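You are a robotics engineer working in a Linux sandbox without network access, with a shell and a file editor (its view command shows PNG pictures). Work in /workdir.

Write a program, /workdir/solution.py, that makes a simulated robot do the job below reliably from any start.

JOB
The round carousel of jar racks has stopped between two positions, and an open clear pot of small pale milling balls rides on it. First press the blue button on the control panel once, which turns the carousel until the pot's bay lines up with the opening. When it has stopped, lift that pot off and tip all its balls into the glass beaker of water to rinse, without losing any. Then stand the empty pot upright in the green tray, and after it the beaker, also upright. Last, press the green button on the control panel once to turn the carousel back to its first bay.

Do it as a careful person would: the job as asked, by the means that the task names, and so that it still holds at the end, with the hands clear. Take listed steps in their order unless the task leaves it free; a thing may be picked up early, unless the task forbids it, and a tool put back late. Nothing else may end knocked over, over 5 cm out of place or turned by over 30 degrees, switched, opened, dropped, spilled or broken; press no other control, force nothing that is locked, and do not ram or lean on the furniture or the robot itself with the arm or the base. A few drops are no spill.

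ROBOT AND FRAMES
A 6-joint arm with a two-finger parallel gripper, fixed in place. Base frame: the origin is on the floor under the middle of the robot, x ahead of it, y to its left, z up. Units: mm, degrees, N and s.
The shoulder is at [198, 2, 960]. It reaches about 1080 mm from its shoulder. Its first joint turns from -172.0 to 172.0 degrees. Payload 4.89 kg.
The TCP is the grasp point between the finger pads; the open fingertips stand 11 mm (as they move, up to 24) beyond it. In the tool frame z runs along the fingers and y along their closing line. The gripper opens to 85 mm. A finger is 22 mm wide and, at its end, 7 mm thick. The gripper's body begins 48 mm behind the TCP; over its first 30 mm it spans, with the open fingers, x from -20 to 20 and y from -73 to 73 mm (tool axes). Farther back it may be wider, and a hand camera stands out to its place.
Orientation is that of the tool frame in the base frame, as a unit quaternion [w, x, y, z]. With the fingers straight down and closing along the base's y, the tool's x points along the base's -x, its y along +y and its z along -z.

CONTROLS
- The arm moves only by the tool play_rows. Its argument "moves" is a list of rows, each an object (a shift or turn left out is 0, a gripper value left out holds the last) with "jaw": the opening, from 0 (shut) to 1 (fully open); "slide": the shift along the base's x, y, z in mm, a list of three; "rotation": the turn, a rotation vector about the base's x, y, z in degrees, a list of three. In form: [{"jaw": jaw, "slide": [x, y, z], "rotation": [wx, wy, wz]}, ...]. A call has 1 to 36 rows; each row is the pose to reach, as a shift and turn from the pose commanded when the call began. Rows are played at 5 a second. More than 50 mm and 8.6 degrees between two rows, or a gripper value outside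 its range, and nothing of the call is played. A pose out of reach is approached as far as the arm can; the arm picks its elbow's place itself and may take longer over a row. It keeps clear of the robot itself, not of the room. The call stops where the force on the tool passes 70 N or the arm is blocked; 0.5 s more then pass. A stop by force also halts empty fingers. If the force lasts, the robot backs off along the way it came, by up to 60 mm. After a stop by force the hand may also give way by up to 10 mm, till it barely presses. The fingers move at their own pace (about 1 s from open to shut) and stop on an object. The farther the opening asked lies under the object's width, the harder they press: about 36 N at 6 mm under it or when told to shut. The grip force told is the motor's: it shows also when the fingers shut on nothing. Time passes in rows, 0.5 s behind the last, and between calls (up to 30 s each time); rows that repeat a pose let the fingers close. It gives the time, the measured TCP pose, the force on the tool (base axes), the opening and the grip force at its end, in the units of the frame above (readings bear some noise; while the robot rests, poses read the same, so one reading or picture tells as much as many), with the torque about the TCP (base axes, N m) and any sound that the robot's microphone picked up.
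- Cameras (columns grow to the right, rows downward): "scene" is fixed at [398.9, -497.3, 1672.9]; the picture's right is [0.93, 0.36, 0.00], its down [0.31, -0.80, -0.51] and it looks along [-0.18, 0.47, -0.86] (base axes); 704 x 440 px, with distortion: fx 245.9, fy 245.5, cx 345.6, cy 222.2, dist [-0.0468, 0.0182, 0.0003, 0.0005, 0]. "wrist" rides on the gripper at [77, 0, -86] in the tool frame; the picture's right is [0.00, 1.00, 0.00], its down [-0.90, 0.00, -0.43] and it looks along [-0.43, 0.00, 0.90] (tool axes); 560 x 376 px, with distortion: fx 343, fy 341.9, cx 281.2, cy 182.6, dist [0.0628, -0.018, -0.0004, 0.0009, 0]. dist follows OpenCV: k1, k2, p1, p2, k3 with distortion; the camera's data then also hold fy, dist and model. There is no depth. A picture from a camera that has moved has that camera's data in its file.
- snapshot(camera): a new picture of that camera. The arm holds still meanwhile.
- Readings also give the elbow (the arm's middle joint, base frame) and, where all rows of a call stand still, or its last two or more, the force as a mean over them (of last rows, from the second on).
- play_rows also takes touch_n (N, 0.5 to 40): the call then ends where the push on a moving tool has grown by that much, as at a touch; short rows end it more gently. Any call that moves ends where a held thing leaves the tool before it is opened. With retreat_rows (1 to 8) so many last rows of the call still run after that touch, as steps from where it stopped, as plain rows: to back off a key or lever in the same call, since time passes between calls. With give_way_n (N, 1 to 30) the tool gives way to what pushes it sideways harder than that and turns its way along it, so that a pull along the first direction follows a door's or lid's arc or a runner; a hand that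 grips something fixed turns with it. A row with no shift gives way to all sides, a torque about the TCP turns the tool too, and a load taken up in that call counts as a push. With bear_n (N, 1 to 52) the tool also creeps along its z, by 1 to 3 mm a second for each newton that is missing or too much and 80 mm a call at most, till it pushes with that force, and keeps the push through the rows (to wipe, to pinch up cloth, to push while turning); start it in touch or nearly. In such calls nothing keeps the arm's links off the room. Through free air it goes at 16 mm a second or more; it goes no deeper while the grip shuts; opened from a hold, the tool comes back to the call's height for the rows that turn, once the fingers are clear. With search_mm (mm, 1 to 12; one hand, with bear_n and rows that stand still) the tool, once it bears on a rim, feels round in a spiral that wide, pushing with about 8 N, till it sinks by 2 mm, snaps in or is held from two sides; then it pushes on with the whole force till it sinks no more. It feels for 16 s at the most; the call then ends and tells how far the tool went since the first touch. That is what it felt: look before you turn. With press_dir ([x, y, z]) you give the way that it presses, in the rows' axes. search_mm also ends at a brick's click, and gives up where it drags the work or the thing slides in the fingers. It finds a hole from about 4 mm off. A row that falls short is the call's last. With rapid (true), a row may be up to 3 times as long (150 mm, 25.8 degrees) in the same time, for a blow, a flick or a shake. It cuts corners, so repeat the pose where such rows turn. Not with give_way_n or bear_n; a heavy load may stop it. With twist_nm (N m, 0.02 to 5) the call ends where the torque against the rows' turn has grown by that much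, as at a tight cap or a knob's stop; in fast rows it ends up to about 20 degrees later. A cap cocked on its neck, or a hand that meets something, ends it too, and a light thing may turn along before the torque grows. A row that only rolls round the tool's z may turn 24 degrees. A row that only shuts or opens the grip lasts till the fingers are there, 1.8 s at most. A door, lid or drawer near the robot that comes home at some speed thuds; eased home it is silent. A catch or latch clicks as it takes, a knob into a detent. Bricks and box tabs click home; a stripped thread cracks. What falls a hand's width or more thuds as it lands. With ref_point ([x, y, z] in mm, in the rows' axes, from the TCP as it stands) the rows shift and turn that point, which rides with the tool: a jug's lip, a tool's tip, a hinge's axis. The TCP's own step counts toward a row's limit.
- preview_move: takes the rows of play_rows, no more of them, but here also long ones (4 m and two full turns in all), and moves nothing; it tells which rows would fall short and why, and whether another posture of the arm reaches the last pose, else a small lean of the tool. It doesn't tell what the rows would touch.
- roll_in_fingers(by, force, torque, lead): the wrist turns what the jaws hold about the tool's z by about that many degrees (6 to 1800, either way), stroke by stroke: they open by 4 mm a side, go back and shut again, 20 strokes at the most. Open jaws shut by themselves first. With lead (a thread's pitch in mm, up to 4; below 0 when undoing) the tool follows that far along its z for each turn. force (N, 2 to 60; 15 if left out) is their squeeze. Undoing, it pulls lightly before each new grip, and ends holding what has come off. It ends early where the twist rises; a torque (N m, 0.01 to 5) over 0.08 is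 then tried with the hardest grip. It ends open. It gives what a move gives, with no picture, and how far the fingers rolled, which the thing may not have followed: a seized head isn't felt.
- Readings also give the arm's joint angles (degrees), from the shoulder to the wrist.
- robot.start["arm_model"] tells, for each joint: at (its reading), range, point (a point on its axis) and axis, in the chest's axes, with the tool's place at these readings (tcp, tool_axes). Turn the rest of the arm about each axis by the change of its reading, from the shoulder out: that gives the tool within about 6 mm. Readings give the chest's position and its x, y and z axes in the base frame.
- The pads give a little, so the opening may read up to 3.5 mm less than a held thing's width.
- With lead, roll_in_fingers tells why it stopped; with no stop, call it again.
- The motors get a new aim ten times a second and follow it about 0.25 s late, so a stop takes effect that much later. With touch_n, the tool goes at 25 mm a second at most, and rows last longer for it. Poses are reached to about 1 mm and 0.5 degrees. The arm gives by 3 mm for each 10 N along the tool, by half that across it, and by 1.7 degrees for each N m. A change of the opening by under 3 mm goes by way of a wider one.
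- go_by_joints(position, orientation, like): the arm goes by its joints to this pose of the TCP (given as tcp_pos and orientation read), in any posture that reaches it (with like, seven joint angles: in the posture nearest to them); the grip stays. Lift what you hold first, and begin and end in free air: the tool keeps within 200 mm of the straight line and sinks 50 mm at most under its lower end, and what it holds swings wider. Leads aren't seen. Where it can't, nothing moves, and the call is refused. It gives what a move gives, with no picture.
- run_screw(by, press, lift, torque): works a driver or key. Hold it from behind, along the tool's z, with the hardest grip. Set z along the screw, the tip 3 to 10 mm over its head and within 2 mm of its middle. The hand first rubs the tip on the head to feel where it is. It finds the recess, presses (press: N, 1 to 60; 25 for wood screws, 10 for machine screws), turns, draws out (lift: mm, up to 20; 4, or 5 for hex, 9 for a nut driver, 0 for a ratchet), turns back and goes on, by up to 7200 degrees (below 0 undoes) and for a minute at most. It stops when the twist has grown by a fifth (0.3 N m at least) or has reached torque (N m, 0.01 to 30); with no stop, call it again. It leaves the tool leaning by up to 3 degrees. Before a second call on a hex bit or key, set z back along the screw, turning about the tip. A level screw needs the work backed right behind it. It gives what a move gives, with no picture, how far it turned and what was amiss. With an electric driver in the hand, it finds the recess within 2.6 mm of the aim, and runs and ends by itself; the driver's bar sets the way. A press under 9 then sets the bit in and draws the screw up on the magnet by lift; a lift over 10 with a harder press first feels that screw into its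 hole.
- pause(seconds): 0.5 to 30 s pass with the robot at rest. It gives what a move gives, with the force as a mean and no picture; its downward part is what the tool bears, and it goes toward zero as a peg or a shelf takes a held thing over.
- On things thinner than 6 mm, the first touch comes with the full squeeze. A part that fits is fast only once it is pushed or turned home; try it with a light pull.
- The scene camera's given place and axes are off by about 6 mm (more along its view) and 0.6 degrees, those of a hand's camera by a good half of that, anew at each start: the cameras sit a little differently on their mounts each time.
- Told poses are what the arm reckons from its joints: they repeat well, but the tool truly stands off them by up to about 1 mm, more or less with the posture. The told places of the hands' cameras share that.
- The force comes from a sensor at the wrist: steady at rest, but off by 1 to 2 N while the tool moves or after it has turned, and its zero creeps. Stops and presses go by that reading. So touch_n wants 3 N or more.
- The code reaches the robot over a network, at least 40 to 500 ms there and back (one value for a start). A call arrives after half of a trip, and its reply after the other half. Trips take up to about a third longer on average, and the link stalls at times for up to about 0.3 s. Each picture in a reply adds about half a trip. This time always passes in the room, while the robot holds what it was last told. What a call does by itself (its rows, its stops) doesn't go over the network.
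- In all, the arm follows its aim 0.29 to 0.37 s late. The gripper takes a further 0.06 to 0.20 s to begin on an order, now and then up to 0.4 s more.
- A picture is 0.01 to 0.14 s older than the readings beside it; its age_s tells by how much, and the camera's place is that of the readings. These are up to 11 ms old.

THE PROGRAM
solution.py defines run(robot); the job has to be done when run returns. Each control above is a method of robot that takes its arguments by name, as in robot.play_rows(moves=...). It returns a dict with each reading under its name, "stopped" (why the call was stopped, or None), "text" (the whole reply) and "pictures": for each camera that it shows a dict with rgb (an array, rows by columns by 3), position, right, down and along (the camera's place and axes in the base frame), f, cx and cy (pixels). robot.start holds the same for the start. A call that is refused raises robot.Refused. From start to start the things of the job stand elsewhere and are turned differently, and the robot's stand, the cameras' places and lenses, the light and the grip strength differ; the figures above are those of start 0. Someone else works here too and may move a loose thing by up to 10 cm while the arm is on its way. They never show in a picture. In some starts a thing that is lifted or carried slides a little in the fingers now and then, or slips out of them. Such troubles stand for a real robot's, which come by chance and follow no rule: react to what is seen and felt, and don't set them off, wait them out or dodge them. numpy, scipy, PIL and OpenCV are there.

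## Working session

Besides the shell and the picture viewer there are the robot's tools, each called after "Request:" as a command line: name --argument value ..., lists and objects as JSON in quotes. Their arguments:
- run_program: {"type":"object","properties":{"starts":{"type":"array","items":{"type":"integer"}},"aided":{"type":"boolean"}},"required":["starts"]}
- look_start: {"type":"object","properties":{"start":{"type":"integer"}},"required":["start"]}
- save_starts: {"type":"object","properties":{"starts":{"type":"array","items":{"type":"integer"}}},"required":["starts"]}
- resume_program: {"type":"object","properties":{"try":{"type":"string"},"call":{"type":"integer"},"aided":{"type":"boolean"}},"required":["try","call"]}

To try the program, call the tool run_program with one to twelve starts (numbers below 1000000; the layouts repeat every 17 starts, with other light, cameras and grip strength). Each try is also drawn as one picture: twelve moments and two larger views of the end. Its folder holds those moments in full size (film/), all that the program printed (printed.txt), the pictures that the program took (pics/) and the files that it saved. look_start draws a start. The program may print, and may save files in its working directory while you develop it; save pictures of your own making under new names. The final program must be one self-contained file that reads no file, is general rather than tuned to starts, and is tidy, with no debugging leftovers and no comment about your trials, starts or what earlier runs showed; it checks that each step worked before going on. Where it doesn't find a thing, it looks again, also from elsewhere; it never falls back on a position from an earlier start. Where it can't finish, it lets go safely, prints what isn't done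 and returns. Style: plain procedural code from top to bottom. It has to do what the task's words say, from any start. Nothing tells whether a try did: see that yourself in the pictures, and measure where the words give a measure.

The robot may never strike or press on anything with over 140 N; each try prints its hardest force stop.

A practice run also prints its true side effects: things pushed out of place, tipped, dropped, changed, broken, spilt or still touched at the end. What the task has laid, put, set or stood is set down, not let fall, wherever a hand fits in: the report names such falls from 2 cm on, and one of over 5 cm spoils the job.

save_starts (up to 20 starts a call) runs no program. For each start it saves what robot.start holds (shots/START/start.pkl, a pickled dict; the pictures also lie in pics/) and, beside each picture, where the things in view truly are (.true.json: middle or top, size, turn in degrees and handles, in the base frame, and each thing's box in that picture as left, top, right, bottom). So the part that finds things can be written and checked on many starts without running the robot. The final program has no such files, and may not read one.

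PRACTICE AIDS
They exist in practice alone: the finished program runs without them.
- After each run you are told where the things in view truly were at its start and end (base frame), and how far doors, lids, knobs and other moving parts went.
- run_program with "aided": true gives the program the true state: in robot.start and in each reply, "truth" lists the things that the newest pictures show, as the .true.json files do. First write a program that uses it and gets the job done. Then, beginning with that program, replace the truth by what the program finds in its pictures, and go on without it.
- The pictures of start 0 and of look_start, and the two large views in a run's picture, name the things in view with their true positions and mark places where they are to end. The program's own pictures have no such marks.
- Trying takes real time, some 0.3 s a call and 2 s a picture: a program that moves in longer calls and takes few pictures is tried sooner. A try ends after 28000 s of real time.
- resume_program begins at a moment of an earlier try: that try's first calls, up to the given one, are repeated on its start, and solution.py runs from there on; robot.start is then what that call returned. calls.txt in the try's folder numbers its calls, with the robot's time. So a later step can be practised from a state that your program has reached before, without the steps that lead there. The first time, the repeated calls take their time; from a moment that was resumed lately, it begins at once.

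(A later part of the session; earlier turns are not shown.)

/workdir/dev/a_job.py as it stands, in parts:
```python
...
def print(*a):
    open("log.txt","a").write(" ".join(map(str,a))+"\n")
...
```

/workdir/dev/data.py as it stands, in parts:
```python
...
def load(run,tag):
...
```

```bash
cd /workdir; cat dev/p_see.py; cat dev/a_job.py
```

```text
# ---------------------------------------------------------------- pictures

def project(picture, points):
    offset = np.asarray(points, float) - picture["position"]
    depth = np.maximum(offset @ picture["along"], 1.0)
    x, y = offset @ picture["right"] / depth, offset @ picture["down"] / depth
    k1, k2, p1, p2, k3 = picture["dist"]
    r2 = np.minimum(x * x + y * y, 2.0)
    radial = 1 + r2 * (k1 + r2 * (k2 + r2 * k3))
    u = x * radial + 2 * p1 * x * y + p2 * (r2 + 2 * x * x)
    v = y * radial + 2 * p2 * x * y + p1 * (r2 + 2 * y * y)
    return np.stack([picture["f"] * u + picture["cx"], picture["fy"] * v + picture["cy"]], axis=-1)


def rays(picture, pixels):
    lens = np.array([[picture["f"], 0, picture["cx"]], [0, picture["fy"], picture["cy"]], [0, 0, 1]])
    flat = cv2.undistortPoints(np.array(pixels, float).reshape(-1, 1, 2), lens, np.array(picture["dist"], float))
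    directions = flat[:, 0] @ np.array([picture["right"], picture["down"]]) + picture["along"]
    return directions / np.linalg.norm(directions, axis=1, keepdims=True)


def on_plane(picture, directions, z):
    return picture["position"] + directions * (z - picture["position"][2]) / directions[:, 2:]


def sample(image, pixels):
    """The image at these pixels; zero outside it."""
    grid = pixels.reshape(-1, pixels.shape[-2], 2).astype(np.float32)
    values = cv2.remap(image, grid[..., 0], grid[..., 1], cv2.INTER_LINEAR, borderMode=cv2.BORDER_CONSTANT)
    return values.reshape(pixels.shape[:-1])


def circle(count):
    angles = np.arange(count) * 2 * np.pi / count
    return np.column_stack([np.cos(angles), np.sin(angles), np.zeros(count)])


def cover(picture, mask, points):
    """Clear the mask where the convex hull of the points shows in the picture."""
    cv2.fillConvexPoly(mask, cv2.convexHull(np.round(project(picture, points)).astype(np.int32)), 0)


def prepare(picture, tcp, axes, opening):
    """Add the log brightness, and a mask of the pixels that the fingers leave free."""
    picture["tcp"], picture["axes"] = tcp, axes
    picture["shade"] = np.log(picture["rgb"].astype(np.float32).mean(axis=2) + 12)
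    free = np.ones(picture["shade"].shape, np.float32)
    pad, tip = opening / 2 - 1, 25 - 13 * (opening / 85) ** 2
    for side in (-1, 1):
        finger = [[x, y, z] for x in (-12, 12) for y, z in ((pad, tip), (pad + 10, tip), (pad + 17, tip - 13),
                                                            (pad + 17, tip - 50), (pad, tip - 50))]
        link = [[x, y, z] for x in (-20, 20) for y, z in ((pad + 1, tip - 42), (pad + 20, tip - 36),
                                                          (73, -62), (min(pad, 12), -62))]
        for part in (finger, link):
            cover(picture, free, tcp + (np.array(part) * [1, side, 1]) @ axes.T)
    free[[0, -1]] = free[:, [0, -1]] = 0
    picture["free"] = cv2.erode(free, np.ones((5, 5)))
    return picture


def plane_grid(low, high, z, step):
    xs, ys = np.meshgrid(np.arange(low[0], high[0], step), np.arange(low[1], high[1], step))
    return np.stack([xs, ys, np.full_like(xs, z)], axis=-1)


def plane_view(picture, grid, step):
    """The log brightness over a level grid of points, and where that grid is in sight."""
    distance = np.linalg.norm(grid - picture["position"], axis=-1).min()
    shade = cv2.GaussianBlur(picture["shade"], (0, 0), max(0.35 * step * picture["f"] / distance, 0.3))
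    pixels = project(picture, grid)
    seen = (sample(picture["free"], pixels) > 0.99).astype(np.float32)
    return sample(shade, pixels), cv2.erode(seen, np.ones((5, 5)))


def ring_votes(picture, grid, step, radius, dark_line):
    """For each grid point: how much of a level ring round it shows, and how much of it is in sight.

    The ring is a thin dark line or else a plain edge. What shows as well beside it counts against it."""
    shade, seen = plane_view(picture, grid, step)
    shade = cv2.GaussianBlur(shade, (0, 0), 1.0)
    orders = ((2, 0), (1, 1), (0, 2)) if dark_line else ((1, 0), (0, 1))
    slopes = [cv2.Sobel(shade, cv2.CV_32F, *order) / (4 if dark_line else 8) for order in orders]
    votes, sight = np.zeros_like(shade), np.zeros_like(shade)
    directions = circle(48)
    for c, s, _ in directions:
        if dark_line:
            across = c * c * slopes[0] + 2 * c * s * slopes[1] + s * s * slopes[2]
            lengthwise, full = slopes[0] + slopes[2] - across, 0.02
        else:
            across = np.abs(c * slopes[0] + s * slopes[1])
            lengthwise, full = c * slopes[1] - s * slopes[0], 0.012
        vote = np.clip((across - 2 * np.abs(lengthwise)) / full, 0, 1).astype(np.float32) * seen
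        shifts = [np.array([[1, 0, -c * r / step], [0, 1, -s * r / step]]) for r in radius + np.array([0, -0.7, 0.7, 7])]
        inner, outer, beside = (cv2.warpAffine(vote, shift, shade.shape[::-1]) for shift in shifts[1:])
        votes += np.maximum(inner, outer) - 0.6 * beside
        sight += cv2.warpAffine(seen, shifts[0], shade.shape[::-1])
    return votes / len(directions), sight / len(directions)


def peak(grid, score):
    index = np.unravel_index(np.argmax(score), score.shape)
    return grid[index], float(score[index])


def find_mount_error(picture, opening):
    """How far the camera sits from its told place (tool frame), by the open pads' outlines; and how sure."""
    tip = 11.0
    edges = [([-11, 0, tip - 30], [-11, 0, tip - 5], [-0.6, -0.4, 0]),
             ([-7, 0, tip], [8, 0, tip], [0, -0.5, 0.3]),
             ([11, 0.7, tip], [11, 2, tip], [0.3, 0, 0.7])]
    points, outward = [], []
    for side in (-1, 1):
        for (first, last, normal), count in zip(edges, (14, 12, 4)):
            points.append((np.linspace(first, last, count) + [0, opening / 2, 0]) * [1, side, 1])
            outward.append(np.tile(np.multiply(normal, [1, side, 1]), (count, 1)))
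    points, outward = picture["tcp"] + np.vstack(points) @ picture["axes"].T, np.vstack(outward) @ picture["axes"].T
    error = np.zeros(3)
    for step, reach, blur in ((1.0, 13, 1.5), (0.2, 7, 0.7)):
        shade = cv2.GaussianBlur(picture["shade"], (0, 0), blur)
        ticks = step * np.arange(-reach, reach + 1)
        trials = error + np.stack(np.meshgrid(ticks, ticks, ticks), axis=-1).reshape(-1, 3)
        shifted = points - (trials @ picture["axes"].T)[:, None]
        outer, inner = (sample(shade, project(picture, shifted + sign * blur * outward)) for sign in (1, -1))
        error, score = peak(trials, np.where(inner > 0, np.clip(outer - inner, -0.2, 1.0), 0).mean(axis=1))
    return error, score


# ---------------------------------------------------------------- finding things

def colour_mask(picture, hue_low, hue_high, saturation):
    hsv = cv2.cvtColor(cv2.GaussianBlur(picture["rgb"], (0, 0), 0.8), cv2.COLOR_RGB2HSV)
    return cv2.inRange(hsv, (hue_low // 2, int(255 * saturation), 28), (hue_high // 2, 255, 255))


def round_blobs(picture, mask):
    """Direction and angular diameter of each compact blob that lies wholly in the picture."""
    blobs = []
    for outline in cv2.findContours(mask, cv2.RETR_EXTERNAL, cv2.CHAIN_APPROX_NONE)[0]:
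        left, top, width, height = cv2.boundingRect(outline)
        moments = cv2.moments(outline)
        whole = min(left, top) > 0 and left + width < mask.shape[1] and top + height < mask.shape[0]
        if whole and moments["m00"] > max(25, 0.55 * width * height) and 0.5 < width / height < 2:
            ray = rays(picture, [moments["m10"] / moments["m00"], moments["m01"] / moments["m00"]])[0]
            diameter = 2 * np.sqrt(moments["m00"] / np.pi * (ray @ picture["along"]) ** 3) / picture["f"]
            blobs.append((ray, diameter))
    return blobs


def find_buttons(picture):
    """The blue and the green button: two like discs, level with each other, green on the right."""
    best, lowest = None, 1.0
    for blue_ray, blue_size in round_blobs(picture, colour_mask(picture, 200, 245, 0.42)):
        for green_ray, green_size in round_blobs(picture, colour_mask(picture, 105, 165, 0.38)):
            if min(blue_ray[0], green_ray[0]) < 0.1:
                continue
            blue, green = blue_ray / blue_ray[0], green_ray / green_ray[0]
            depth = BUTTON_SPACING / max(blue[1] - green[1], 1e-3)
            sizes = depth * np.array([blue_size * np.linalg.norm(blue), green_size * np.linalg.norm(green)])
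            pair = picture["position"] + depth * np.array([blue, green])
            misfit = max(np.abs(sizes - BUTTON_SIZE).max() / 6, abs(pair[0, 2] - pair[1, 2]) / 7)
            if misfit < lowest and depth < 900 and pair[0, 2] > BENCH_Z + 80:
                best, lowest = pair, misfit
    return best


def find_beaker(picture, low, high, foot_z=BENCH_Z):
    """The beaker's foot and the heading of its spout, from the dark line of its rim."""
    step, rim_z = 1.25, foot_z + BEAKER_HEIGHT
    grid = plane_grid(np.subtract(low[:2], 45), np.add(high[:2], 45), rim_z, step)
    votes, sight = ring_votes(picture, grid, step, BEAKER_RADIUS - 1, dark_line=True)
    scores = votes / np.maximum(sight, 0.6)
    centre, score = peak(grid, scores)
    picture["score"] = score
    picture["second"] = scores[np.linalg.norm(grid - centre, axis=-1) > 20].max()
    if score < 0.42:
        return None
    directions, radii = circle(90), BEAKER_RADIUS + np.arange(-9, 9, 0.25)
    pixels = project(picture, centre + directions[:, None] * radii[:, None])
    profiles = cv2.GaussianBlur(sample(picture["shade"], pixels), (0, 0), 2.5, sigmaY=0.5)
    darkness = np.minimum(profiles[:, :-24], profiles[:, 24:]) - profiles[:, 12:-12]
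    usable = (sample(picture["free"], pixels).min(axis=1) > 0.99) & (darkness.max(axis=1) > 0.04)
    if usable.sum() < 25:
        return None
    bulge, directions = radii[12:-12][darkness.argmax(axis=1)][usable] - (BEAKER_RADIUS - 1), directions[usable]
    fits = []
    for spout in range(0, 360, 10):
        off = np.degrees(np.arccos(np.clip(directions @ level(spout), -1, 1)))
        rest, weight = bulge - 4.2 * np.maximum(1 - off / 26, 0), np.ones(len(bulge))
        terms = np.column_stack([directions[:, :2], np.full(len(bulge), 0.2)])
        for _ in range(4):
            fit = np.linalg.solve(terms.T * weight @ terms + 0.3 * np.eye(3), terms.T * weight @ rest)
            misfit = rest - terms @ fit
            weight = 1 / (1 + misfit ** 2)
        fits.append((np.log1p(misfit ** 2).sum(), spout, *fit))
    _, spout, dx, dy, dr = min(fits)
    picture["dr"] = dr * 0.2
    return np.array([centre[0] + dx, centre[1] + dy, foot_z]), spout


def find_pot(picture, low, high, foot_z):
    """The foot of the upright pot, from the edges of its rim and of its base."""
    step, votes, sight = 1.0, 0, 0
    for (height, radius), share in zip(POT_RINGS, (0.6, 0.4)):
        grid = plane_grid(np.subtract(low[:2], 30), np.add(high[:2], 30), foot_z + height, step)
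        ring = ring_votes(picture, grid, step, radius, dark_line=False)
        votes, sight = votes + share * ring[0], sight + share * ring[1]
    scores = cv2.GaussianBlur(votes / np.maximum(sight, 0.8), (0, 0), 0.8)
    centre, score = peak(grid, scores)
    picture["score"] = score
    picture["second"] = scores[np.linalg.norm(grid - centre, axis=-1) > 8].max()
    return np.array([centre[0], centre[1], foot_z]) if score > 0.3 else None


def pot_frame(axes, lean):
    """Forward and upward axes of the held pot, which leans forward in the fingers by so many degrees."""
    angle = np.radians(POT_PITCH - np.asarray(lean, float))[..., None]
    forward = np.sin(angle) * axes[:, 0] + np.cos(angle) * axes[:, 2]
    upward = np.cos(angle) * axes[:, 0] - np.sin(angle) * axes[:, 2]
    return forward, upward


def held_pot_points(picture, grip, height, radius, count):
    """A circle on the held pot. The grip is how far its middle has slid forward and up, and its lean."""
    grip = np.asarray(grip, float)
    forward, upward = pot_frame(picture["axes"], 0)
    middle = picture["tcp"] + grip[..., :1] * forward + grip[..., 1:2] * upward
    forward, upward = pot_frame(picture["axes"], grip[..., 2])
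    ring = circle(count) * radius
    centre = middle + (height - POT_HEIGHT / 2) * upward
    return centre[..., None, :] + ring[:, :1] * forward[..., None, :] + ring[:, 1:2] * picture["axes"][:, 1]


def find_pot_grip(picture):
    """How the pot sits in the fingers, from its rim and base circles; None if they do not show."""
    grip = np.array([0.0, -7.0, 0.0])
    for steps, reach, blur in (([1.2, 1.5, 2.0], 9, 2.0), ([0.3, 0.4, 0.5], 6, 1.0)):
        shade = cv2.GaussianBlur(picture["shade"], (0, 0), blur)
        ticks = np.arange(-reach, reach + 1)
        trials = grip + steps * np.stack(np.meshgrid(ticks, ticks, ticks), axis=-1).reshape(-1, 3)
        scores = 0
        for height, radius in POT_RINGS:
            outer, inner = (sample(shade, project(picture, held_pot_points(picture, trials, height, r, 48)))
                            for r in (radius + 0.3 * blur, radius - 0.3 * blur))
            scores = scores + np.where(outer > 2, np.minimum(np.abs(outer - inner) / 0.06, 1), 0.3).mean(axis=1) / 2
        grip, score = peak(trials, scores)
    picture["score"] = score
    return grip if score > 0.45 else None


def pot_shows_balls(picture, grip):
    """Whether small round things lie on the floor of the held pot."""
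    shade = picture["shade"]
    spots = np.abs(cv2.GaussianBlur(shade, (0, 0), 2.0) - cv2.medianBlur(np.uint8(shade * 40), 29) / 40)
    floor = np.ones(shade.shape, np.float32)
    cover(picture, floor, held_pot_points(picture, grip, 4, POT_RADIUS - 3.5, 24))
    return spots, floor


def tray_distance(points, tray, length, width):
    """Signed distance of level points from the tray's rounded outline."""
    offset, corner = points[..., :2] - tray[:2], 14.0
    along, across = level(tray[2])[:2], level(tray[2] + 90)[:2]
    a, b = np.abs(offset @ along) - length / 2 + corner, np.abs(offset @ across) - width / 2 + corner
    return np.hypot(np.maximum(a, 0), np.maximum(b, 0)) + np.minimum(np.maximum(a, b), 0) - corner


def find_tray(picture, low, high, guess=None):
    """The green tray's middle and heading as [x, y, heading], if enough of it shows to tell."""
    green = colour_mask(picture, 135, 185, 0.2)
    green = cv2.morphologyEx(green, cv2.MORPH_OPEN, np.ones((3, 3))) / np.float32(255)
    step, rim_z = 4.0, BENCH_Z + TRAY_HEIGHT
    grid = plane_grid(np.subtract(low[:2], 130), np.add(high[:2], 130), rim_z, step)
    pixels = project(picture, grid)
    evidence = (2 * sample(green, pixels) - 1) * sample(picture["free"], pixels)
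    patch = plane_grid([-132, -132], [133, 133], 0, step)
    matches = []
    for heading in range(0, 180, 4):
        shape = (tray_distance(patch, [0, 0, heading], TRAY_LENGTH, TRAY_WIDTH) < 0).astype(np.float32)
        scores = cv2.filter2D(evidence, -1, shape / shape.sum(), borderType=cv2.BORDER_CONSTANT)
        if guess is not None:
            turned = abs((heading - guess[2] + 90) % 180 - 90)
            scores -= 1e-4 * np.linalg.norm(grid[..., :2] - guess[:2], axis=-1) + 2e-4 * turned
        centre, score = peak(grid, scores)
        matches.append((score, centre[0], centre[1], heading))
    score, *rough = max(matches)
    picture["score"] = score
    if score < 0.2:
        return None

    rows, columns = np.nonzero((green - cv2.erode(green, np.ones((3, 3)))) * cv2.erode(picture["free"], np.ones((5, 5))))
    if len(rows) < 60:
        return None
    directions = rays(picture, np.column_stack([columns, rows])[::2])
    on_rim, on_bench = on_plane(picture, directions, rim_z), on_plane(picture, directions, BENCH_Z)

    def outline_misfit(tray):
        return np.minimum(tray_distance(on_rim, tray, TRAY_LENGTH, TRAY_WIDTH),
                          tray_distance(on_bench, tray, TRAY_LENGTH - 10, TRAY_WIDTH - 10))

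    fit = least_squares(lambda tray: np.append(outline_misfit(tray), 0.1 * (tray - rough)), rough,
                        loss="cauchy", f_scale=2.0)
    matched = np.abs(fit.fun[:-3]) < 3
    firmness = np.linalg.eigvalsh(fit.jac[:-3][matched, :2].T @ fit.jac[:-3][matched, :2])[0]
    picture["firm"] = firmness
    return fit.x if firmness > 8 else None


import pickle
def print(*a):
    open("log.txt","a").write(" ".join(map(str,a))+"\n")
def look(job,tag):
    r=job['robot'].snapshot(camera='wrist'); pic=r['pictures']['wrist']; job['n']+=1
    job['truth']={}
    for t in r['truth']: job['truth'].setdefault(t['name'],t)
    pickle.dump(dict(pictures={'wrist':pic},truth=r['truth'],reading={k:v for k,v in job['reading'].items() if k not in('pictures','truth')},tag=tag),open(f"{job['n']:02d}_{tag}.pkl",'wb'))
    T=job['truth']; rd=job['reading']
    tr=[t for t in r['truth'] if t['name']=='jar tray' and 'top' in t][0]
    job['blue']=np.array(T['back button']['centre']); job['green']=np.array(T['next button']['centre'])
    job['beaker']=np.array([*T['lab beaker']['centre'][:2],T['lab beaker']['foot_top_z'][0]])
    job['tray']=np.array(tr['top']); job['tray_yaw']=tr['yaw']
    job['pot']=np.array([*T['ball pot']['centre'][:2],T['ball pot']['foot_top_z'][0]])
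    p,R=tool_now(job); h=job['held']
    rel=(np.array(T[{'pot':'ball pot','beaker':'lab beaker'}[h]]['centre'])-p)@R if h else ''
    print(job['n'],tag,rd['time_s'],'tcp',rd['tcp_pos'],'F',rd['wrist_force'],'w',rd['grip_width'],'pot',T['ball pot']['centre'],T['ball pot']['tilt'],'bk',T['lab beaker']['centre'],T['lab beaker']['tilt'],'tray',tr['top'],tr['yaw'],np.round(rel,1) if h else '',rd['stopped'] or '',rd.get('heard',''))
    return pic
def pour_pose(b,h,tilt):
    t=np.radians(tilt); top=POT_HEIGHT-POT_GRIP_HEIGHT
    lip=np.array([24*np.cos(t)+top*np.sin(t),-24*np.sin(t)+top*np.cos(t)])
    hh=9+max(6*np.cos(t),0)+min(60*np.cos(t),30/np.tan(max(t,1e-3))) if tilt<90 else 9+15*np.cos(t)
    return pose(b+level(h)*(-8-lip[0])+[0,0,95+hh-lip[1]],h,45+tilt)
def press(job,name):
    B=job[name]
    stand=pose(B+[-180,0,80],0,30)
    move(job,[stand],jaw=0); look(job,name+'far')
    move(job,[pose(B+[-90,0,2.5],0,30)]); look(job,name+'near')
    move(job,[pose(B+[-42,0,2.5],0,30)],speed=100)
    ok=move(job,[pose(B+[-20,0,2.5],0,30)],speed=10,touch_n=10); print(job['reading']['text'].replace('\n',' | '))
    move(job,[pose(B+[-60,0,2.5],0,30),stand]); look(job,name+'after')
    job['robot'].pause(seconds=2); look(job,name+'after')
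    job['robot'].pause(seconds=1); look(job,name+'after')
def best(job,cands):
    c=[way_cost(job,x[0])+x[1] for x in cands]; i=int(np.argmin(c)); print('costs',np.round(c),i); return cands[i]
def run(robot):
    job=dict(robot=robot,reading=robot.start,heading=180.,held=None,n=0)
    move(job,[pose([400,-350,1280],90,80),pose([400,-350,1280],0,55)]); look(job,'survey')
    move(job,[pose([400,-150,1280],0,55)]); look(job,'survey')
    press(job,'blue'); B=job['blue']
    move(job,[pose(B+[-150,150,100],0,45),pose(B+[-10,262,80],0,45)],jaw=1); look(job,'potfar')
    z=tool_axes(0,45)[:,2]
    for d,v in ((130,200),(55,120),(0,60)):
        for k in range(3):
            p=job['pot'].copy()
            move(job,[pose(p+[0,0,POT_GRIP_HEIGHT]-d*z,0,45)],speed=v); look(job,f'pot{d}')
            if np.linalg.norm(p-job['pot'])<3: break
    set_jaw(job,36); job['held']='pot'; look(job,'potheld')
    g=pose_now(job); g[3:]=0,45
    move(job,[raised(g,g[2]+25)],speed=60); look(job,'potlift')
    out=pose([B[0]-20,g[1],CARRY_Z],0,45)
    move(job,[raised(g,CARRY_Z-30),out],speed=120); look(job,'potout')
    for k in range(3):
        b=job['beaker'].copy()
        def way(h): return [pose(b-100*level(h)+[0,0,CARRY_Z+10-850],h,45)]+[pour_pose(b,h,t) for t in (35,60,90,POUR_TILT)]
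        W=best(job,[(way(h),0) for h in range(-15,136,15)])[0]; h=W[0][3]
        move(job,W[:1],speed=140); look(job,'bkfar')
        if np.linalg.norm(b-job['beaker'])>3: continue
        move(job,[pour_pose(b,h,10),W[1]],speed=100); look(job,'bknear')
        if np.linalg.norm(b-job['beaker'])<3: break
    move(job,[pour_pose(b,h,t) for t in (45,55,65,75)],speed=60,turn=30); look(job,'tilt75')
    move(job,[pour_pose(b,h,t) for t in (80,85,90,95,100,110,POUR_TILT)],speed=60,turn=12); look(job,'poured')
    move(job,[pour_pose(b,h,t) for t in (110,90,75,60,45,30,15)]+W[:1],speed=140); look(job,'back')
    for k in range(3):
        c=job['tray'].copy(); u=level(job['tray_yaw'])
        def way(s,h):
            p=c+s*52*u+[0,0,POT_GRIP_HEIGHT]
            return [pose([*(c-40*level(h))[:2],CARRY_Z+20],h,45),pose([*p[:2],CARRY_Z-30],h,45),pose(p,h,45)]
        W,_,side=best(job,[(way(s,h),0,s) for s in(-1,1) for h in range(-15,136,30)])
        move(job,W[:1],speed=160); look(job,'trayfar')
        if np.linalg.norm(c-job['tray'])>3: continue
        move(job,[W[1],raised(W[2],W[2][2]+45)],speed=120); look(job,'traynear')
        if np.linalg.norm(c-job['tray'])<3: break
    move(job,[raised(W[2],W[2][2]+12)],speed=80)
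    move(job,[raised(W[2],W[2][2]-8)],speed=10,touch_n=4); look(job,'potdown')
    set_jaw(job,75); job['held']=None
    g=pose_now(job); z=tool_axes(*g[3:])[:,2]
    move(job,[pose(g[:3]-50*z+[0,0,10],*g[3:]),pose(g[:3]-60*z+[0,0,90],*g[3:])],speed=120); look(job,'potleft')
    for k in range(3):
        b=job['beaker'].copy(); yaw=job['truth']['lab beaker']['yaw']
        def way(h): return [pose(b+[0,0,95+90],h,90),pose(b+[0,0,95+28],h,90)]
        W=best(job,[(way(h),0) for h in [(yaw+60)%180-60+a for a in (0,180)]])[0]; h=W[0][3]
        move(job,[raised(pose_now(job),1040),W[0]],jaw=1); look(job,'bktop')
        if np.linalg.norm(b-job['beaker'])>3: continue
        move(job,W[1:],speed=100); look(job,'bktop2')
        if np.linalg.norm(b-job['beaker'])<3: break
    g=pose(b+[0,0,95-BEAKER_GRIP_DEPTH],h,90)
    move(job,[g],speed=25,touch_n=6); look(job,'bkaround')
    set_jaw(job,58); job['held']='beaker'; look(job,'bkheld')
    move(job,[raised(g,g[2]+25)],speed=50); look(job,'bklift')
    move(job,[raised(g,g[2]+85)],speed=80); look(job,'bklift2')
    for k in range(3):
        c=job['tray'].copy(); u=level(job['tray_yaw']); side=np.sign((job['pot']-c)@u)
        p=c-side*40*u+[0,0,95-BEAKER_GRIP_DEPTH]
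        W=best(job,[([pose([*p[:2],g[2]+85],hh,90),pose(p,hh,90)],0) for hh in range(0,271,30)])[0]
        move(job,W[:1],speed=120,turn=30); look(job,'bktray')
        if np.linalg.norm(c-job['tray'])<3: break
    move(job,[raised(W[1],W[1][2]+14)],speed=80); look(job,'bktray2')
    move(job,[raised(W[1],W[1][2]-8)],speed=10,touch_n=5); look(job,'bkdown')
    set_jaw(job,85); job['held']=None
    move(job,[raised(pose_now(job),1080)],speed=100); look(job,'bkleft')
    move(job,[pose(B+[-220,100,150],30,70)]);look(job,'mid')
    press(job,'green')
```

```bash
cd /workdir/dev; cat data.py t_see.py mont.py summ.py; ls ../runs; ls ../runs/005_start1 | head -60; cat ../runs/005_start1/log.txt | cut -c1-260 | head -60
```

```text
import pickle,glob,numpy as np,cv2
from scipy.spatial.transform import Rotation as Rot
RUNS=sorted(glob.glob('/workdir/runs/00[456]_start*'),key=lambda s:int(s.split('start')[1]))
def load(run,tag):
    out=[]
    for f in sorted(glob.glob(f'{run}/[0-9][0-9]_{tag}.pkl')):
        r=pickle.load(open(f,'rb')); pic=r['pictures']['wrist']; T={}
        for t in r['truth']: T.setdefault(t['name'],t)
        rd=r['reading']; q=rd['orientation']
        pic['R']=Rot.from_quat([*q[1:],q[0]]).as_matrix(); pic['tcp']=np.array(rd['tcp_pos']); pic['T']=T; pic['rd']=rd; pic['name']=f.split('runs/')[1][4:-4]
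        out.append(pic)
    return out
def sheet(ims,cols,path='/workdir/v.png'):
    h=max(i.shape[0] for i in ims); w=max(i.shape[1] for i in ims)
    W=np.zeros((h*((len(ims)+cols-1)//cols),w*cols,3),np.uint8)
    for k,i in enumerate(ims):
        if i.ndim==2: i=np.dstack([i]*3)
        W[h*(k//cols):h*(k//cols)+i.shape[0],w*(k%cols):w*(k%cols)+i.shape[1]]=i
    cv2.imwrite(path,W[...,::-1])
from data import *
import sys,time
exec(open('p_head.py').read()+open('p_motion.py').read()+open('p_see.py').read())
np.set_printoptions(suppress=True,linewidth=220,precision=1)
MOUNT=pickle.load(open('mount.pkl','rb'))
def L(run,tag):
    P=load(run,tag)
    for p in P: p['position']=p['position']+p['R']@MOUNT.get(run,np.zeros(3))
    return [prepare(p,p['tcp'],p['R'],p['rd']['grip_width']) for p in P]
def foot(T,n): return np.array([*T[n]['centre'][:2],T[n]['foot_top_z'][0]])
import sys,pickle,numpy as np,cv2
# mont.py cols scale files...
cols=int(sys.argv[1]); sc=float(sys.argv[2]); ims=[]
for f in sys.argv[3:]:
    if f.endswith('.pkl'):
        im=list(pickle.load(open(f,'rb'))['pictures'].values())[0]['rgb'][...,::-1].copy()
    else: im=cv2.imread(f)
    im=cv2.resize(im,None,fx=sc,fy=sc,interpolation=cv2.INTER_CUBIC if sc>1 else cv2.INTER_AREA)
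    cv2.putText(im,'/'.join(f.split('/')[-3:]).replace('runs/','').replace('/pics',''),(3,14),0,0.45,(0,255,255),1); ims.append(im)
h=max(i.shape[0] for i in ims); w=max(i.shape[1] for i in ims)
W=np.zeros((h*((len(ims)+cols-1)//cols),w*cols,3),np.uint8)
for k,i in enumerate(ims): W[h*(k//cols):h*(k//cols)+i.shape[0],w*(k%cols):w*(k%cols)+i.shape[1]]=i
cv2.imwrite('/workdir/v.png',W)
import pickle,glob,sys,numpy as np
from scipy.spatial.transform import Rotation as Rot
np.set_printoptions(suppress=True,precision=1,linewidth=200)
for d in sys.argv[1:]:
    prev={}; out=[]
    for f in sorted(glob.glob(d+'/[0-9]*.pkl')):
        r=pickle.load(open(f,'rb')); T={}
        for t in r['truth']: T.setdefault(t['name'],t)
        rd=r['reading']; q=rd['orientation']; R=Rot.from_quat([*q[1:],q[0]]).as_matrix(); p=np.array(rd['tcp_pos']); w=rd['grip_width']
        n=f.split('/')[-1][:-4]
        if n.endswith('potfar'): out.append(f"potrel{np.array(T['ball pot']['centre'][:2])-T['back button']['centre'][:2]}")
        for k,nm,ww in (('pot','ball pot',47),('bk','lab beaker',70),('tray','jar tray',-9)):
            c=np.array(T[nm].get('centre',T[nm].get('top')),float)
            if k=='tray': c[2]=0
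            held=abs(w-ww)<3 and np.linalg.norm(c-p)<60
            v=(c-p)@R if held else c
            if k in prev and prev[k][0]==held and np.linalg.norm(v-prev[k][1])>2.0 and not(k=='pot' and 'blue' in n): out.append(f"{n}:{k}{'(held)' if held else ''} {v-prev[k][1]} tilt {T[nm].get('tilt')}")
            if k in prev and prev[k][0] and not held and 'left' not in n: out.append(f"{n}:{k} LOST {c} tilt {T[nm].get('tilt')} w {w}")
            prev[k]=(held,v)
    print(d.split('/')[-1],'; '.join(out))
002_start0
003_start0
004_start0
005_start1
005_start2
005_start3
005_start4
005_start5
005_start6
005_start7
005_start8
006_start10
006_start11
006_start12
006_start13
006_start14
006_start15
006_start16
006_start9
01_survey.pkl
02_survey.pkl
03_bluefar.pkl
04_bluenear.pkl
05_blueafter.pkl
06_blueafter.pkl
07_blueafter.pkl
08_potfar.pkl
09_pot130.pkl
10_pot55.pkl
11_pot0.pkl
12_potheld.pkl
13_potlift.pkl
14_potout.pkl
15_bkfar.pkl
16_bknear.pkl
17_tilt75.pkl
18_poured.pkl
19_back.pkl
20_trayfar.pkl
21_traynear.pkl
22_potdown.pkl
23_potleft.pkl
24_bktop.pkl
25_bktop2.pkl
26_bkaround.pkl
27_bkheld.pkl
28_bklift.pkl
29_bklift2.pkl
30_bktray.pkl
31_bktray2.pkl
32_bkdown.pkl
33_bkleft.pkl
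34_mid.pkl
35_greenfar.pkl
36_greennear.pkl
37_greenafter.pkl
38_greenafter.pkl
39_greenafter.pkl
calls.txt
film
film.png
log.txt
pics
printed.txt
solution.py
1 survey 7.3 tcp [399.6, -349.6, 1280.4] F [1.6, -3.1, 5.9] w 85.0 pot [860.0, -66.0, 913.0] 0 bk [504.0, -590.0, 897.0] 0 tray [448.0, -381.0, 854.0] 123.0   
2 survey 9.9 tcp [400.0, -150.0, 1279.8] F [1.0, -3.3, 6.5] w 85.0 pot [860.0, -66.0, 913.0] 0 bk [504.0, -590.0, 897.0] 0 tray [448.0, -381.0, 854.0] 123.0   
3 bluefar 13.8 tcp [472.3, -575.6, 1097.8] F [1.6, -2.6, 7.2] w 0.0 pot [860.0, -66.0, 913.0] 0 bk [504.0, -590.0, 897.0] 0 tray [448.0, -381.0, 854.0] 123.0   
4 bluenear 16.0 tcp [562.1, -574.8, 1020.9] F [1.4, -3.1, 7.1] w 0.0 pot [860.0, -66.0, 913.0] 0 bk [504.0, -590.0, 897.0] 0 tray [448.0, -381.0, 854.0] 123.0   
time_s: 21.3 | tcp_pos: [624.1, -575.2, 1020.7] | orientation: [-0.001, 0.866, -0.001, 0.501] | wrist_force: [-3.3, -0.2, -0.3] | moment: [0.05, -0.03, 0.09] | grip_width: 0.0 | grasp_force: 11.9 | joint angles: [-69.8, 35.8, 0.0, 87.4, 154.0, 35.5, 126.5] | e
5 blueafter 23.5 tcp [473.3, -574.7, 1097.6] F [0.6, -0.5, -1.0] w 0.0 pot [861.0, -336.0, 913.0] 0 bk [504.0, -590.0, 897.0] 0 tray [448.0, -381.0, 854.0] 123.0   
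6 blueafter 23.5 tcp [473.3, -574.7, 1097.6] F [0.6, -0.5, -1.0] w 0.0 pot [861.0, -336.0, 913.0] 0 bk [504.0, -590.0, 897.0] 0 tray [448.0, -381.0, 854.0] 123.0   
7 blueafter 23.5 tcp [473.3, -574.7, 1097.6] F [0.6, -0.5, -1.0] w 0.0 pot [861.0, -336.0, 913.0] 0 bk [504.0, -590.0, 897.0] 0 tray [448.0, -381.0, 854.0] 123.0   
8 potfar 31.9 tcp [641.8, -312.9, 1098.3] F [0.4, 0.0, -0.5] w 85.0 pot [861.0, -336.0, 913.0] 0 bk [504.0, -590.0, 897.0] 0 tray [448.0, -381.0, 854.0] 123.0   
9 pot130 34.2 tcp [769.3, -336.5, 1006.6] F [0.3, 0.0, -0.8] w 85.0 pot [861.0, -336.0, 913.0] 0 bk [504.0, -590.0, 897.0] 0 tray [448.0, -381.0, 854.0] 123.0   
10 pot55 36.6 tcp [822.2, -335.5, 954.2] F [0.1, -0.1, -0.6] w 85.0 pot [861.0, -336.0, 913.0] 0 bk [504.0, -590.0, 897.0] 0 tray [448.0, -381.0, 854.0] 123.0   
11 pot0 39.1 tcp [861.4, -336.8, 914.8] F [0.4, -0.1, -1.1] w 85.0 pot [861.0, -336.0, 913.0] 0 bk [504.0, -590.0, 897.0] 0 tray [448.0, -381.0, 854.0] 123.0   
12 potheld 41.3 tcp [861.1, -336.7, 915.1] F [0.5, -0.1, -0.2] w 46.9 pot [861.0, -336.0, 913.0] 0 bk [504.0, -590.0, 897.0] 0 tray [448.0, -381.0, 854.0] 123.0 [-1.6 -0.7  1.4]  
13 potlift 43.5 tcp [861.1, -336.8, 940.0] F [0.7, -0.1, -2.0] w 46.9 pot [861.0, -336.0, 938.0] 0 bk [504.0, -590.0, 897.0] 0 tray [448.0, -381.0, 854.0] 123.0 [-1.5 -0.8  1.3]  
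14 potout 47.3 tcp [632.1, -336.2, 1000.3] F [0.5, -1.2, -1.1] w 46.9 pot [632.0, -336.0, 998.0] 1 bk [504.0, -590.0, 897.0] 0 tray [448.0, -381.0, 854.0] 123.0 [-1.7 -0.2  1.6]  
costs [  inf   inf   inf   inf 1267.   inf   inf   inf   inf   inf   inf] 4
15 bkfar 51.8 tcp [432.7, -660.4, 1009.8] F [1.2, 0.1, -1.9] w 46.9 pot [433.0, -660.0, 1008.0] 0 bk [504.0, -590.0, 897.0] 0 tray [448.0, -381.0, 854.0] 123.0 [-0.9 -0.1  1.6]  
16 bknear 54.7 tcp [473.7, -621.1, 992.7] F [1.6, 0.5, -3.0] w 46.5 pot [472.0, -622.0, 991.0] 36 bk [504.0, -590.0, 897.0] 0 tray [448.0, -381.0, 854.0] 123.0 [-2.1 -0.6  1.4]  
17 tilt75 57.7 tcp [474.8, -618.9, 979.0] F [0.1, 0.6, -5.1] w 46.5 pot [473.0, -620.0, 978.0] 75 bk [504.0, -590.0, 897.0] 0 tray [448.0, -381.0, 854.0] 123.0 [-1.3 -0.5  1.9]  
18 poured 62.2 tcp [485.0, -610.1, 981.3] F [-0.9, 1.4, -7.1] w 46.5 pot [483.0, -612.0, 982.0] 109 bk [504.0, -590.0, 897.0] 0 tray [448.0, -381.0, 854.0] 123.0 [-1.9 -0.1  2.2]  
19 back 67.0 tcp [433.3, -660.5, 1010.0] F [0.3, 0.4, -1.9] w 46.5 pot [433.0, -659.0, 1007.0] 0 bk [504.0, -590.0, 897.0] 0 tray [448.0, -381.0, 854.0] 123.0 [-1.5 -1.3  2.7]  
costs [ 41.  32.  33. 227. 272. 387. 181.  32.  25.  20.  21. 264.] 9
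20 trayfar 70.3 tcp [437.2, -419.2, 1019.5] F [1.3, 0.3, -2.6] w 46.5 pot [437.0, -418.0, 1017.0] 0 bk [504.0, -590.0, 897.0] 0 tray [448.0, -381.0, 854.0] 123.0 [-1.  -0.5  2.5]  
21 traynear 73.0 tcp [419.9, -337.5, 931.4] F [1.0, 0.6, -2.4] w 46.5 pot [420.0, -337.0, 929.0] 0 bk [504.0, -590.0, 897.0] 0 tray [448.0, -381.0, 854.0] 123.0 [-1.3 -0.   2.1]  
22 potdown 77.6 tcp [419.7, -337.5, 886.6] F [-0.7, -0.3, 0.6] w 46.5 pot [420.0, -337.0, 884.0] 0 bk [504.0, -590.0, 897.0] 0 tray [448.0, -381.0, 854.0] 123.0 [-1.4  0.2  2.2] stopped in row 8: the force on the tool changed by as much as was asked; the comma
23 potleft 82.4 tcp [408.4, -378.0, 1019.0] F [-0.6, -0.4, -1.2] w 75.6 pot [420.0, -337.0, 884.0] 0 bk [504.0, -590.0, 897.0] 0 tray [448.0, -381.0, 854.0] 123.0   
costs [375.  15.] 1
24 bktop 86.2 tcp [504.3, -590.0, 1035.5] F [-2.7, 1.2, -3.2] w 85.0 pot [420.0, -337.0, 884.0] 0 bk [504.0, -590.0, 897.0] 0 tray [448.0, -381.0, 854.0] 123.0   
25 bktop2 88.6 tcp [504.1, -589.9, 972.0] F [-2.0, 0.3, -2.8] w 85.0 pot [420.0, -337.0, 884.0] 0 bk [504.0, -590.0, 897.0] 0 tray [448.0, -381.0, 854.0] 123.0   
26 bkaround 91.9 tcp [503.6, -590.2, 921.7] F [0.1, 0.0, 0.2] w 85.0 pot [420.0, -337.0, 884.0] 0 bk [504.0, -590.0, 897.0] 0 tray [448.0, -381.0, 854.0] 123.0   
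27 bkheld 93.9 tcp [503.5, -590.2, 921.8] F [0.7, 0.7, 0.2] w 70.3 pot [420.0, -337.0, 884.0] 0 bk [504.0, -591.0, 898.0] 0 tray [448.0, -381.0, 854.0] 123.0 [-1.   0.  23.8]  
28 bklift 96.1 tcp [504.3, -590.6, 945.4] F [0.3, -0.1, -2.7] w 70.3 pot [420.0, -337.0, 884.0] 0 bk [505.0, -591.0, 921.0] 1 tray [448.0, -381.0, 854.0] 123.0 [-0.7  0.1 24.4]  
29 bklift2 98.5 tcp [503.9, -589.5, 1006.6] F [0.1, 0.1, -3.3] w 70.3 pot [420.0, -337.0, 884.0] 0 bk [504.0, -590.0, 982.0] 0 tray [448.0, -381.0, 854.0] 123.0 [-0.4 -0.1 24.6]  
costs [43. 34. 25. 16. 13. 13. 17. 26. 35. 44.] 5
30 bktray 101.7 tcp [469.9, -414.6, 1006.1] F [0.2, 0.3, -2.7] w 70.3 pot [420.0, -337.0, 884.0] 0 bk [470.0, -414.0, 981.0] 1 tray [448.0, -381.0, 854.0] 123.0 [-0.   0.5 25.1]  
31 bktray2 104.3 tcp [469.5, -414.7, 938.4] F [0.4, 0.3, -2.9] w 70.3 pot [420.0, -337.0, 884.0] 0 bk [470.0, -415.0, 914.0] 1 tray [448.0, -381.0, 854.0] 123.0 [-0.4  0.  24.4]  
32 bkdown 107.1 tcp [470.1, -414.1, 926.0] F [0.1, 0.2, -2.3] w 70.3 pot [420.0, -337.0, 884.0] 0 bk [471.0, -414.0, 902.0] 0 tray [448.0, -381.0, 854.0] 123.0 [-0.7  0.6 24. ] stopped in row 9: the force on the tool changed by as much as was asked; the comman
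33 bkleft 111.9 tcp [470.2, -414.0, 1079.3] F [0.3, 0.2, -0.7] w 84.7 pot [420.0, -337.0, 884.0] 0 bk [471.0, -415.0, 901.0] 0 tray [448.0, -381.0, 854.0] 123.0   
34 mid 116.9 tcp [431.3, -475.7, 1168.3] F [1.5, -1.9, 2.8] w 84.7 pot [420.0, -337.0, 884.0] 0 bk [471.0, -415.0, 901.0] 0 tray [448.0, -381.0, 854.0] 123.0   
35 greenfar 119.8 tcp [472.4, -629.4, 1098.6] F [1.0, -1.4, 4.8] w 0.0 pot [420.0, -337.0, 884.0] 0 bk [471.0, -415.0, 901.0] 0 tray [448.0, -381.0, 854.0] 123.0   
36 greennear 122.0 tcp [561.9, -629.8, 1020.2] F [0.8, -2.3, 5.2] w 0.0 pot [420.0, -337.0, 884.0] 0 bk [471.0, -415.0, 901.0] 0 tray [448.0, -381.0, 854.0] 123.0   
time_s: 127.3 | tcp_pos: [624.2, -630.7, 1020.1] | orientation: [0.001, 0.866, 0.0, 0.501] | wrist_force: [-3.5, 1.4, -0.2] | moment: [0.02, -0.02, 0.06] | grip_width: 0.0 | grasp_force: 11.7 | joint angles: [-71.3, 41.1, 0.0, 77.6, 147.9, 34.8, 124.2] | elbow
37 greenafter 129.6 tcp [473.5, -629.3, 1098.2] F [0.2, 0.0, -0.8] w 0.0 pot [420.0, -337.0, 884.0] 0 bk [471.0, -415.0, 901.0] 0 tray [448.0, -381.0, 854.0] 123.0   
38 greenafter 129.6 tcp [473.5, -629.3, 1098.2] F [0.2, 0.0, -0.8] w 0.0 pot [420.0, -337.0, 884.0] 0 bk [471.0, -415.0, 901.0] 0 tray [448.0, -381.0, 854.0] 123.0   
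39 greenafter 129.6 tcp [473.5, -629.3, 1098.2] F [0.2, 0.0, -0.8] w 0.0 pot [420.0, -337.0, 884.0] 0 bk [471.0, -415.0, 901.0] 0 tray [448.0, -381.0, 854.0] 123.0   
```

```bash
cd /workdir/dev; R=../runs/005_start1; python mont.py 4 0.7 $R/01_survey.pkl $R/03_bluefar.pkl $R/05_blueafter.pkl $R/08_potfar.pkl $R/09_pot130.pkl $R/10_pot55.pkl $R/12_potheld.pkl $R/14_potout.pkl $R/15_bkfar.pkl $R/16_bknear.pkl $R/17_tilt75.pkl $R/18_poured.pkl $R/19_back.pkl $R/20_trayfar.pkl $R/21_traynear.pkl $R/23_potleft.pkl $R/24_bktop.pkl $R/29_bklift2.pkl $R/30_bktray.pkl $R/33_bkleft.pkl
```

```text
(no output)
```

View /workdir/v.png

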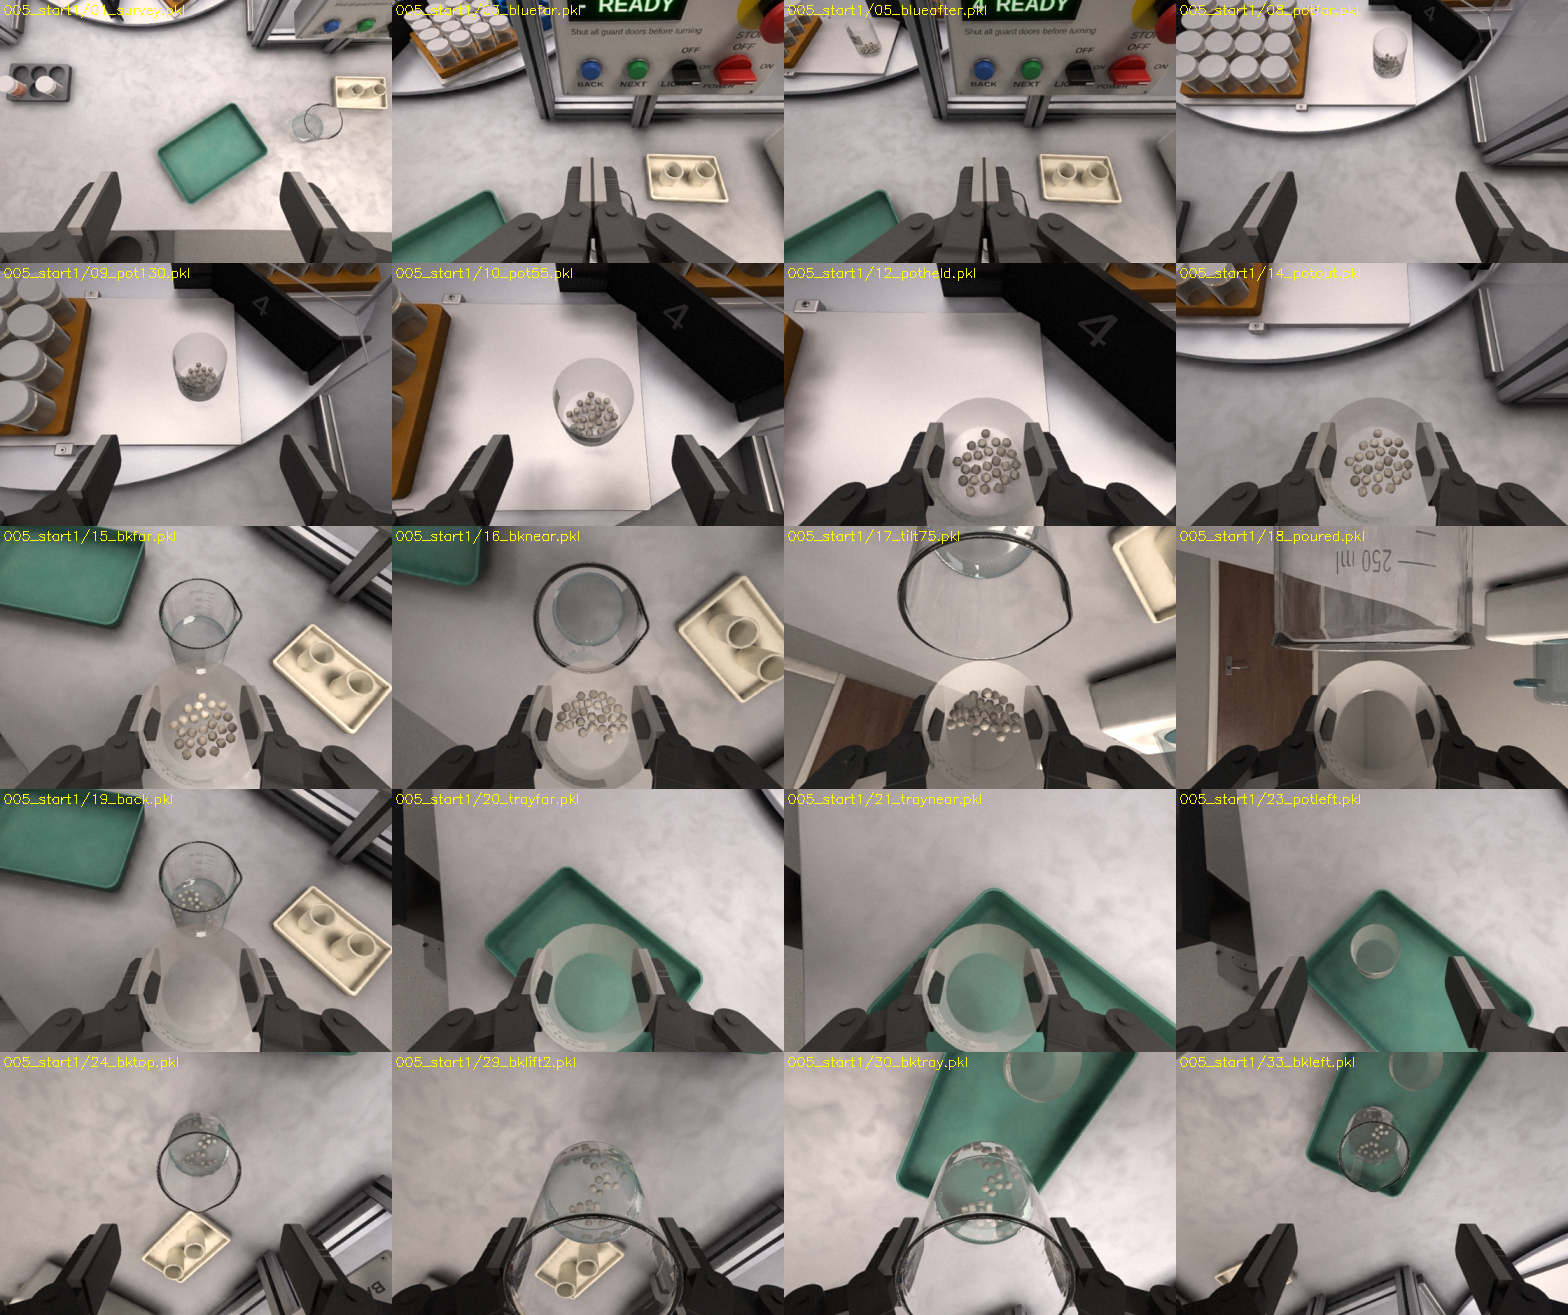

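```bash
cd /workdir/dev; python summ.py ../runs/00[456]_start* | cut -c1-420; cat t5.py; python - <<'E'
import pickle
r=pickle.load(open('../runs/005_start1/05_blueafter.pkl','rb'))
print(r['reading'].keys()); print(r['pictures']['wrist'].keys())
E
grep -h "time_s" ../runs/005_start1/log.txt | cut -c250-900
```

```text
004_start0 potrel[184. 260.]
005_start1 potrel[209. 239.]
005_start2 potrel[191. 238.]
005_start3 potrel[198. 250.]
005_start4 potrel[215. 252.]
005_start5 potrel[198. 250.]; 19_back:pot(held) [ 0.7 -0.  -2.8] tilt 0
005_start6 potrel[199. 241.]
005_start7 potrel[204. 238.]; 15_bkfar:pot(held) [-3.2  0.1 -1.1] tilt 0
005_start8 potrel[192. 272.]
006_start10 potrel[198. 250.]
006_start11 potrel[194. 236.]
006_start12 potrel[188. 236.]
006_start13 potrel[196. 269.]
006_start14 potrel[198. 264.]
006_start15 potrel[198. 250.]
006_start16 potrel[206. 266.]; 19_back:pot(held) [ 0.1 -0.8 -5.1] tilt 2; 20_trayfar:pot(held) [-1.5  0.3 -2.1] tilt 5
006_start9 potrel[202. 233.]; 15_bkfar:pot(held) [-3.2 -0.5 -0.5] tilt 2
from t_see import *
from collections import defaultdict
E=defaultdict(list)
for run in RUNS:
    for tag in ('potheld','potlift','potout','bkfar','bknear','tilt75','back','trayfar','traynear','potdown'):
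        for p in L(run,tag):
            g=find_pot_grip(p); T=p['T']['ball pot']; f,u=pot_frame(p['R'],0); d=np.array(T['centre'])-p['tcp']
            pitch=np.degrees(np.arctan2(-p['R'][2,2],p['R'][2,0]))
            if g is None: print('none',p['name'],p['score']); continue
            e=[g[0]-d@f,g[1]-d@u,abs(g[2]+pitch-45)-T['tilt'],100*p['score']]
            if max(np.abs(e[:2]))>3 or abs(e[2])>3: print(p['name'],g,np.array(e))
            E['grip '+tag].append(e)
    for tag in ('pot130','bktop','bluefar','survey'):
        p=L(run,tag)[0]; find_pot_grip(p); E['nogrip'].append([100*p['score']])
    for tag in ('potfar','pot130','pot55','pot0','potleft'):
        for p in L(run,tag)[-1:]:
            b=foot(p['T'],'ball pot')
            r=find_pot(p,b-100,b+100,b[2])
            if r is None or np.linalg.norm(r-b)>6: print('pot',p['name'],round(p['score'],2),r is not None and r-b); continue
            h=p['R'][:,1]; e=r-b
            E['pot '+tag].append([-e@np.cross(h,[0,0,1]),e@h,100*p['score'],100*p['second']])
    for tag in ('survey','trayfar','traynear','potleft','bktray','bktray2','bkleft'):
        for p in L(run,tag):
            T=p['T']['jar tray']; c=np.array(T.get('top',T.get('centre'))); B=np.array(p['T']['back button']['centre'])
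            r=find_tray(p,*((B+[-380,-250,0],B+[50,700,0]) if tag=='survey' else (c-110,c+110)),None)
            if r is None: E['tray none '+tag].append([100*p['score']]); continue
            e=np.array([*(r[:2]-c[:2]),(r[2]-T['yaw']+90)%180-90,100*p['score'],p['firm']])
            if np.abs(e[:3]).max()>5: print('tray',p['name'],e)
            else: E['tray '+tag].append(e)
for k,v in sorted(E.items()):
    v=np.array(v); print(k,len(v),'mean',v.mean(0),'min',v.min(0),'max',v.max(0))
dict_keys(['stopped', 'text', 'time_s', 'tcp_pos', 'orientation', 'wrist_force', 'moment', 'grip_width', 'grasp_force', 'joint angles', 'elbow', "joints allow a turn about the tool's z of", 'chest position', 'chest axes'])
dict_keys(['position', 'right', 'down', 'along', 'f', 'cx', 'cy', 'fy', 'dist', 'model', 'age_s', 'rgb'])
 126.5] | elbow: [152.1, -231.0, 1304.9] | joints allow a turn about the tool's z of: [50.0, -300.0] | chest position: [-0.0, 0.1, 960.0] | chest axes: [[1.0, 0.0, 0.0001], [0.0, 1.0, 0.0], [-0.0001, 0.0, 1.0]] | heard: click | stopped in row 12: the force on the tool changed by as much as was asked; the commanded pose now lies on the row's line, as far along as the tool got
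.2] | elbow: [155.9, -263.0, 1280.0] | joints allow a turn about the tool's z of: [50.0, -300.0] | chest position: [-0.0, 0.1, 960.0] | chest axes: [[1.0, 0.0001, 0.0001], [-0.0001, 1.0, 0.0], [-0.0001, 0.0, 1.0]] | heard: click | stopped in row 12: the force on the tool changed by as much as was asked; the commanded pose now lies on the row's line, as far along as the tool got
```

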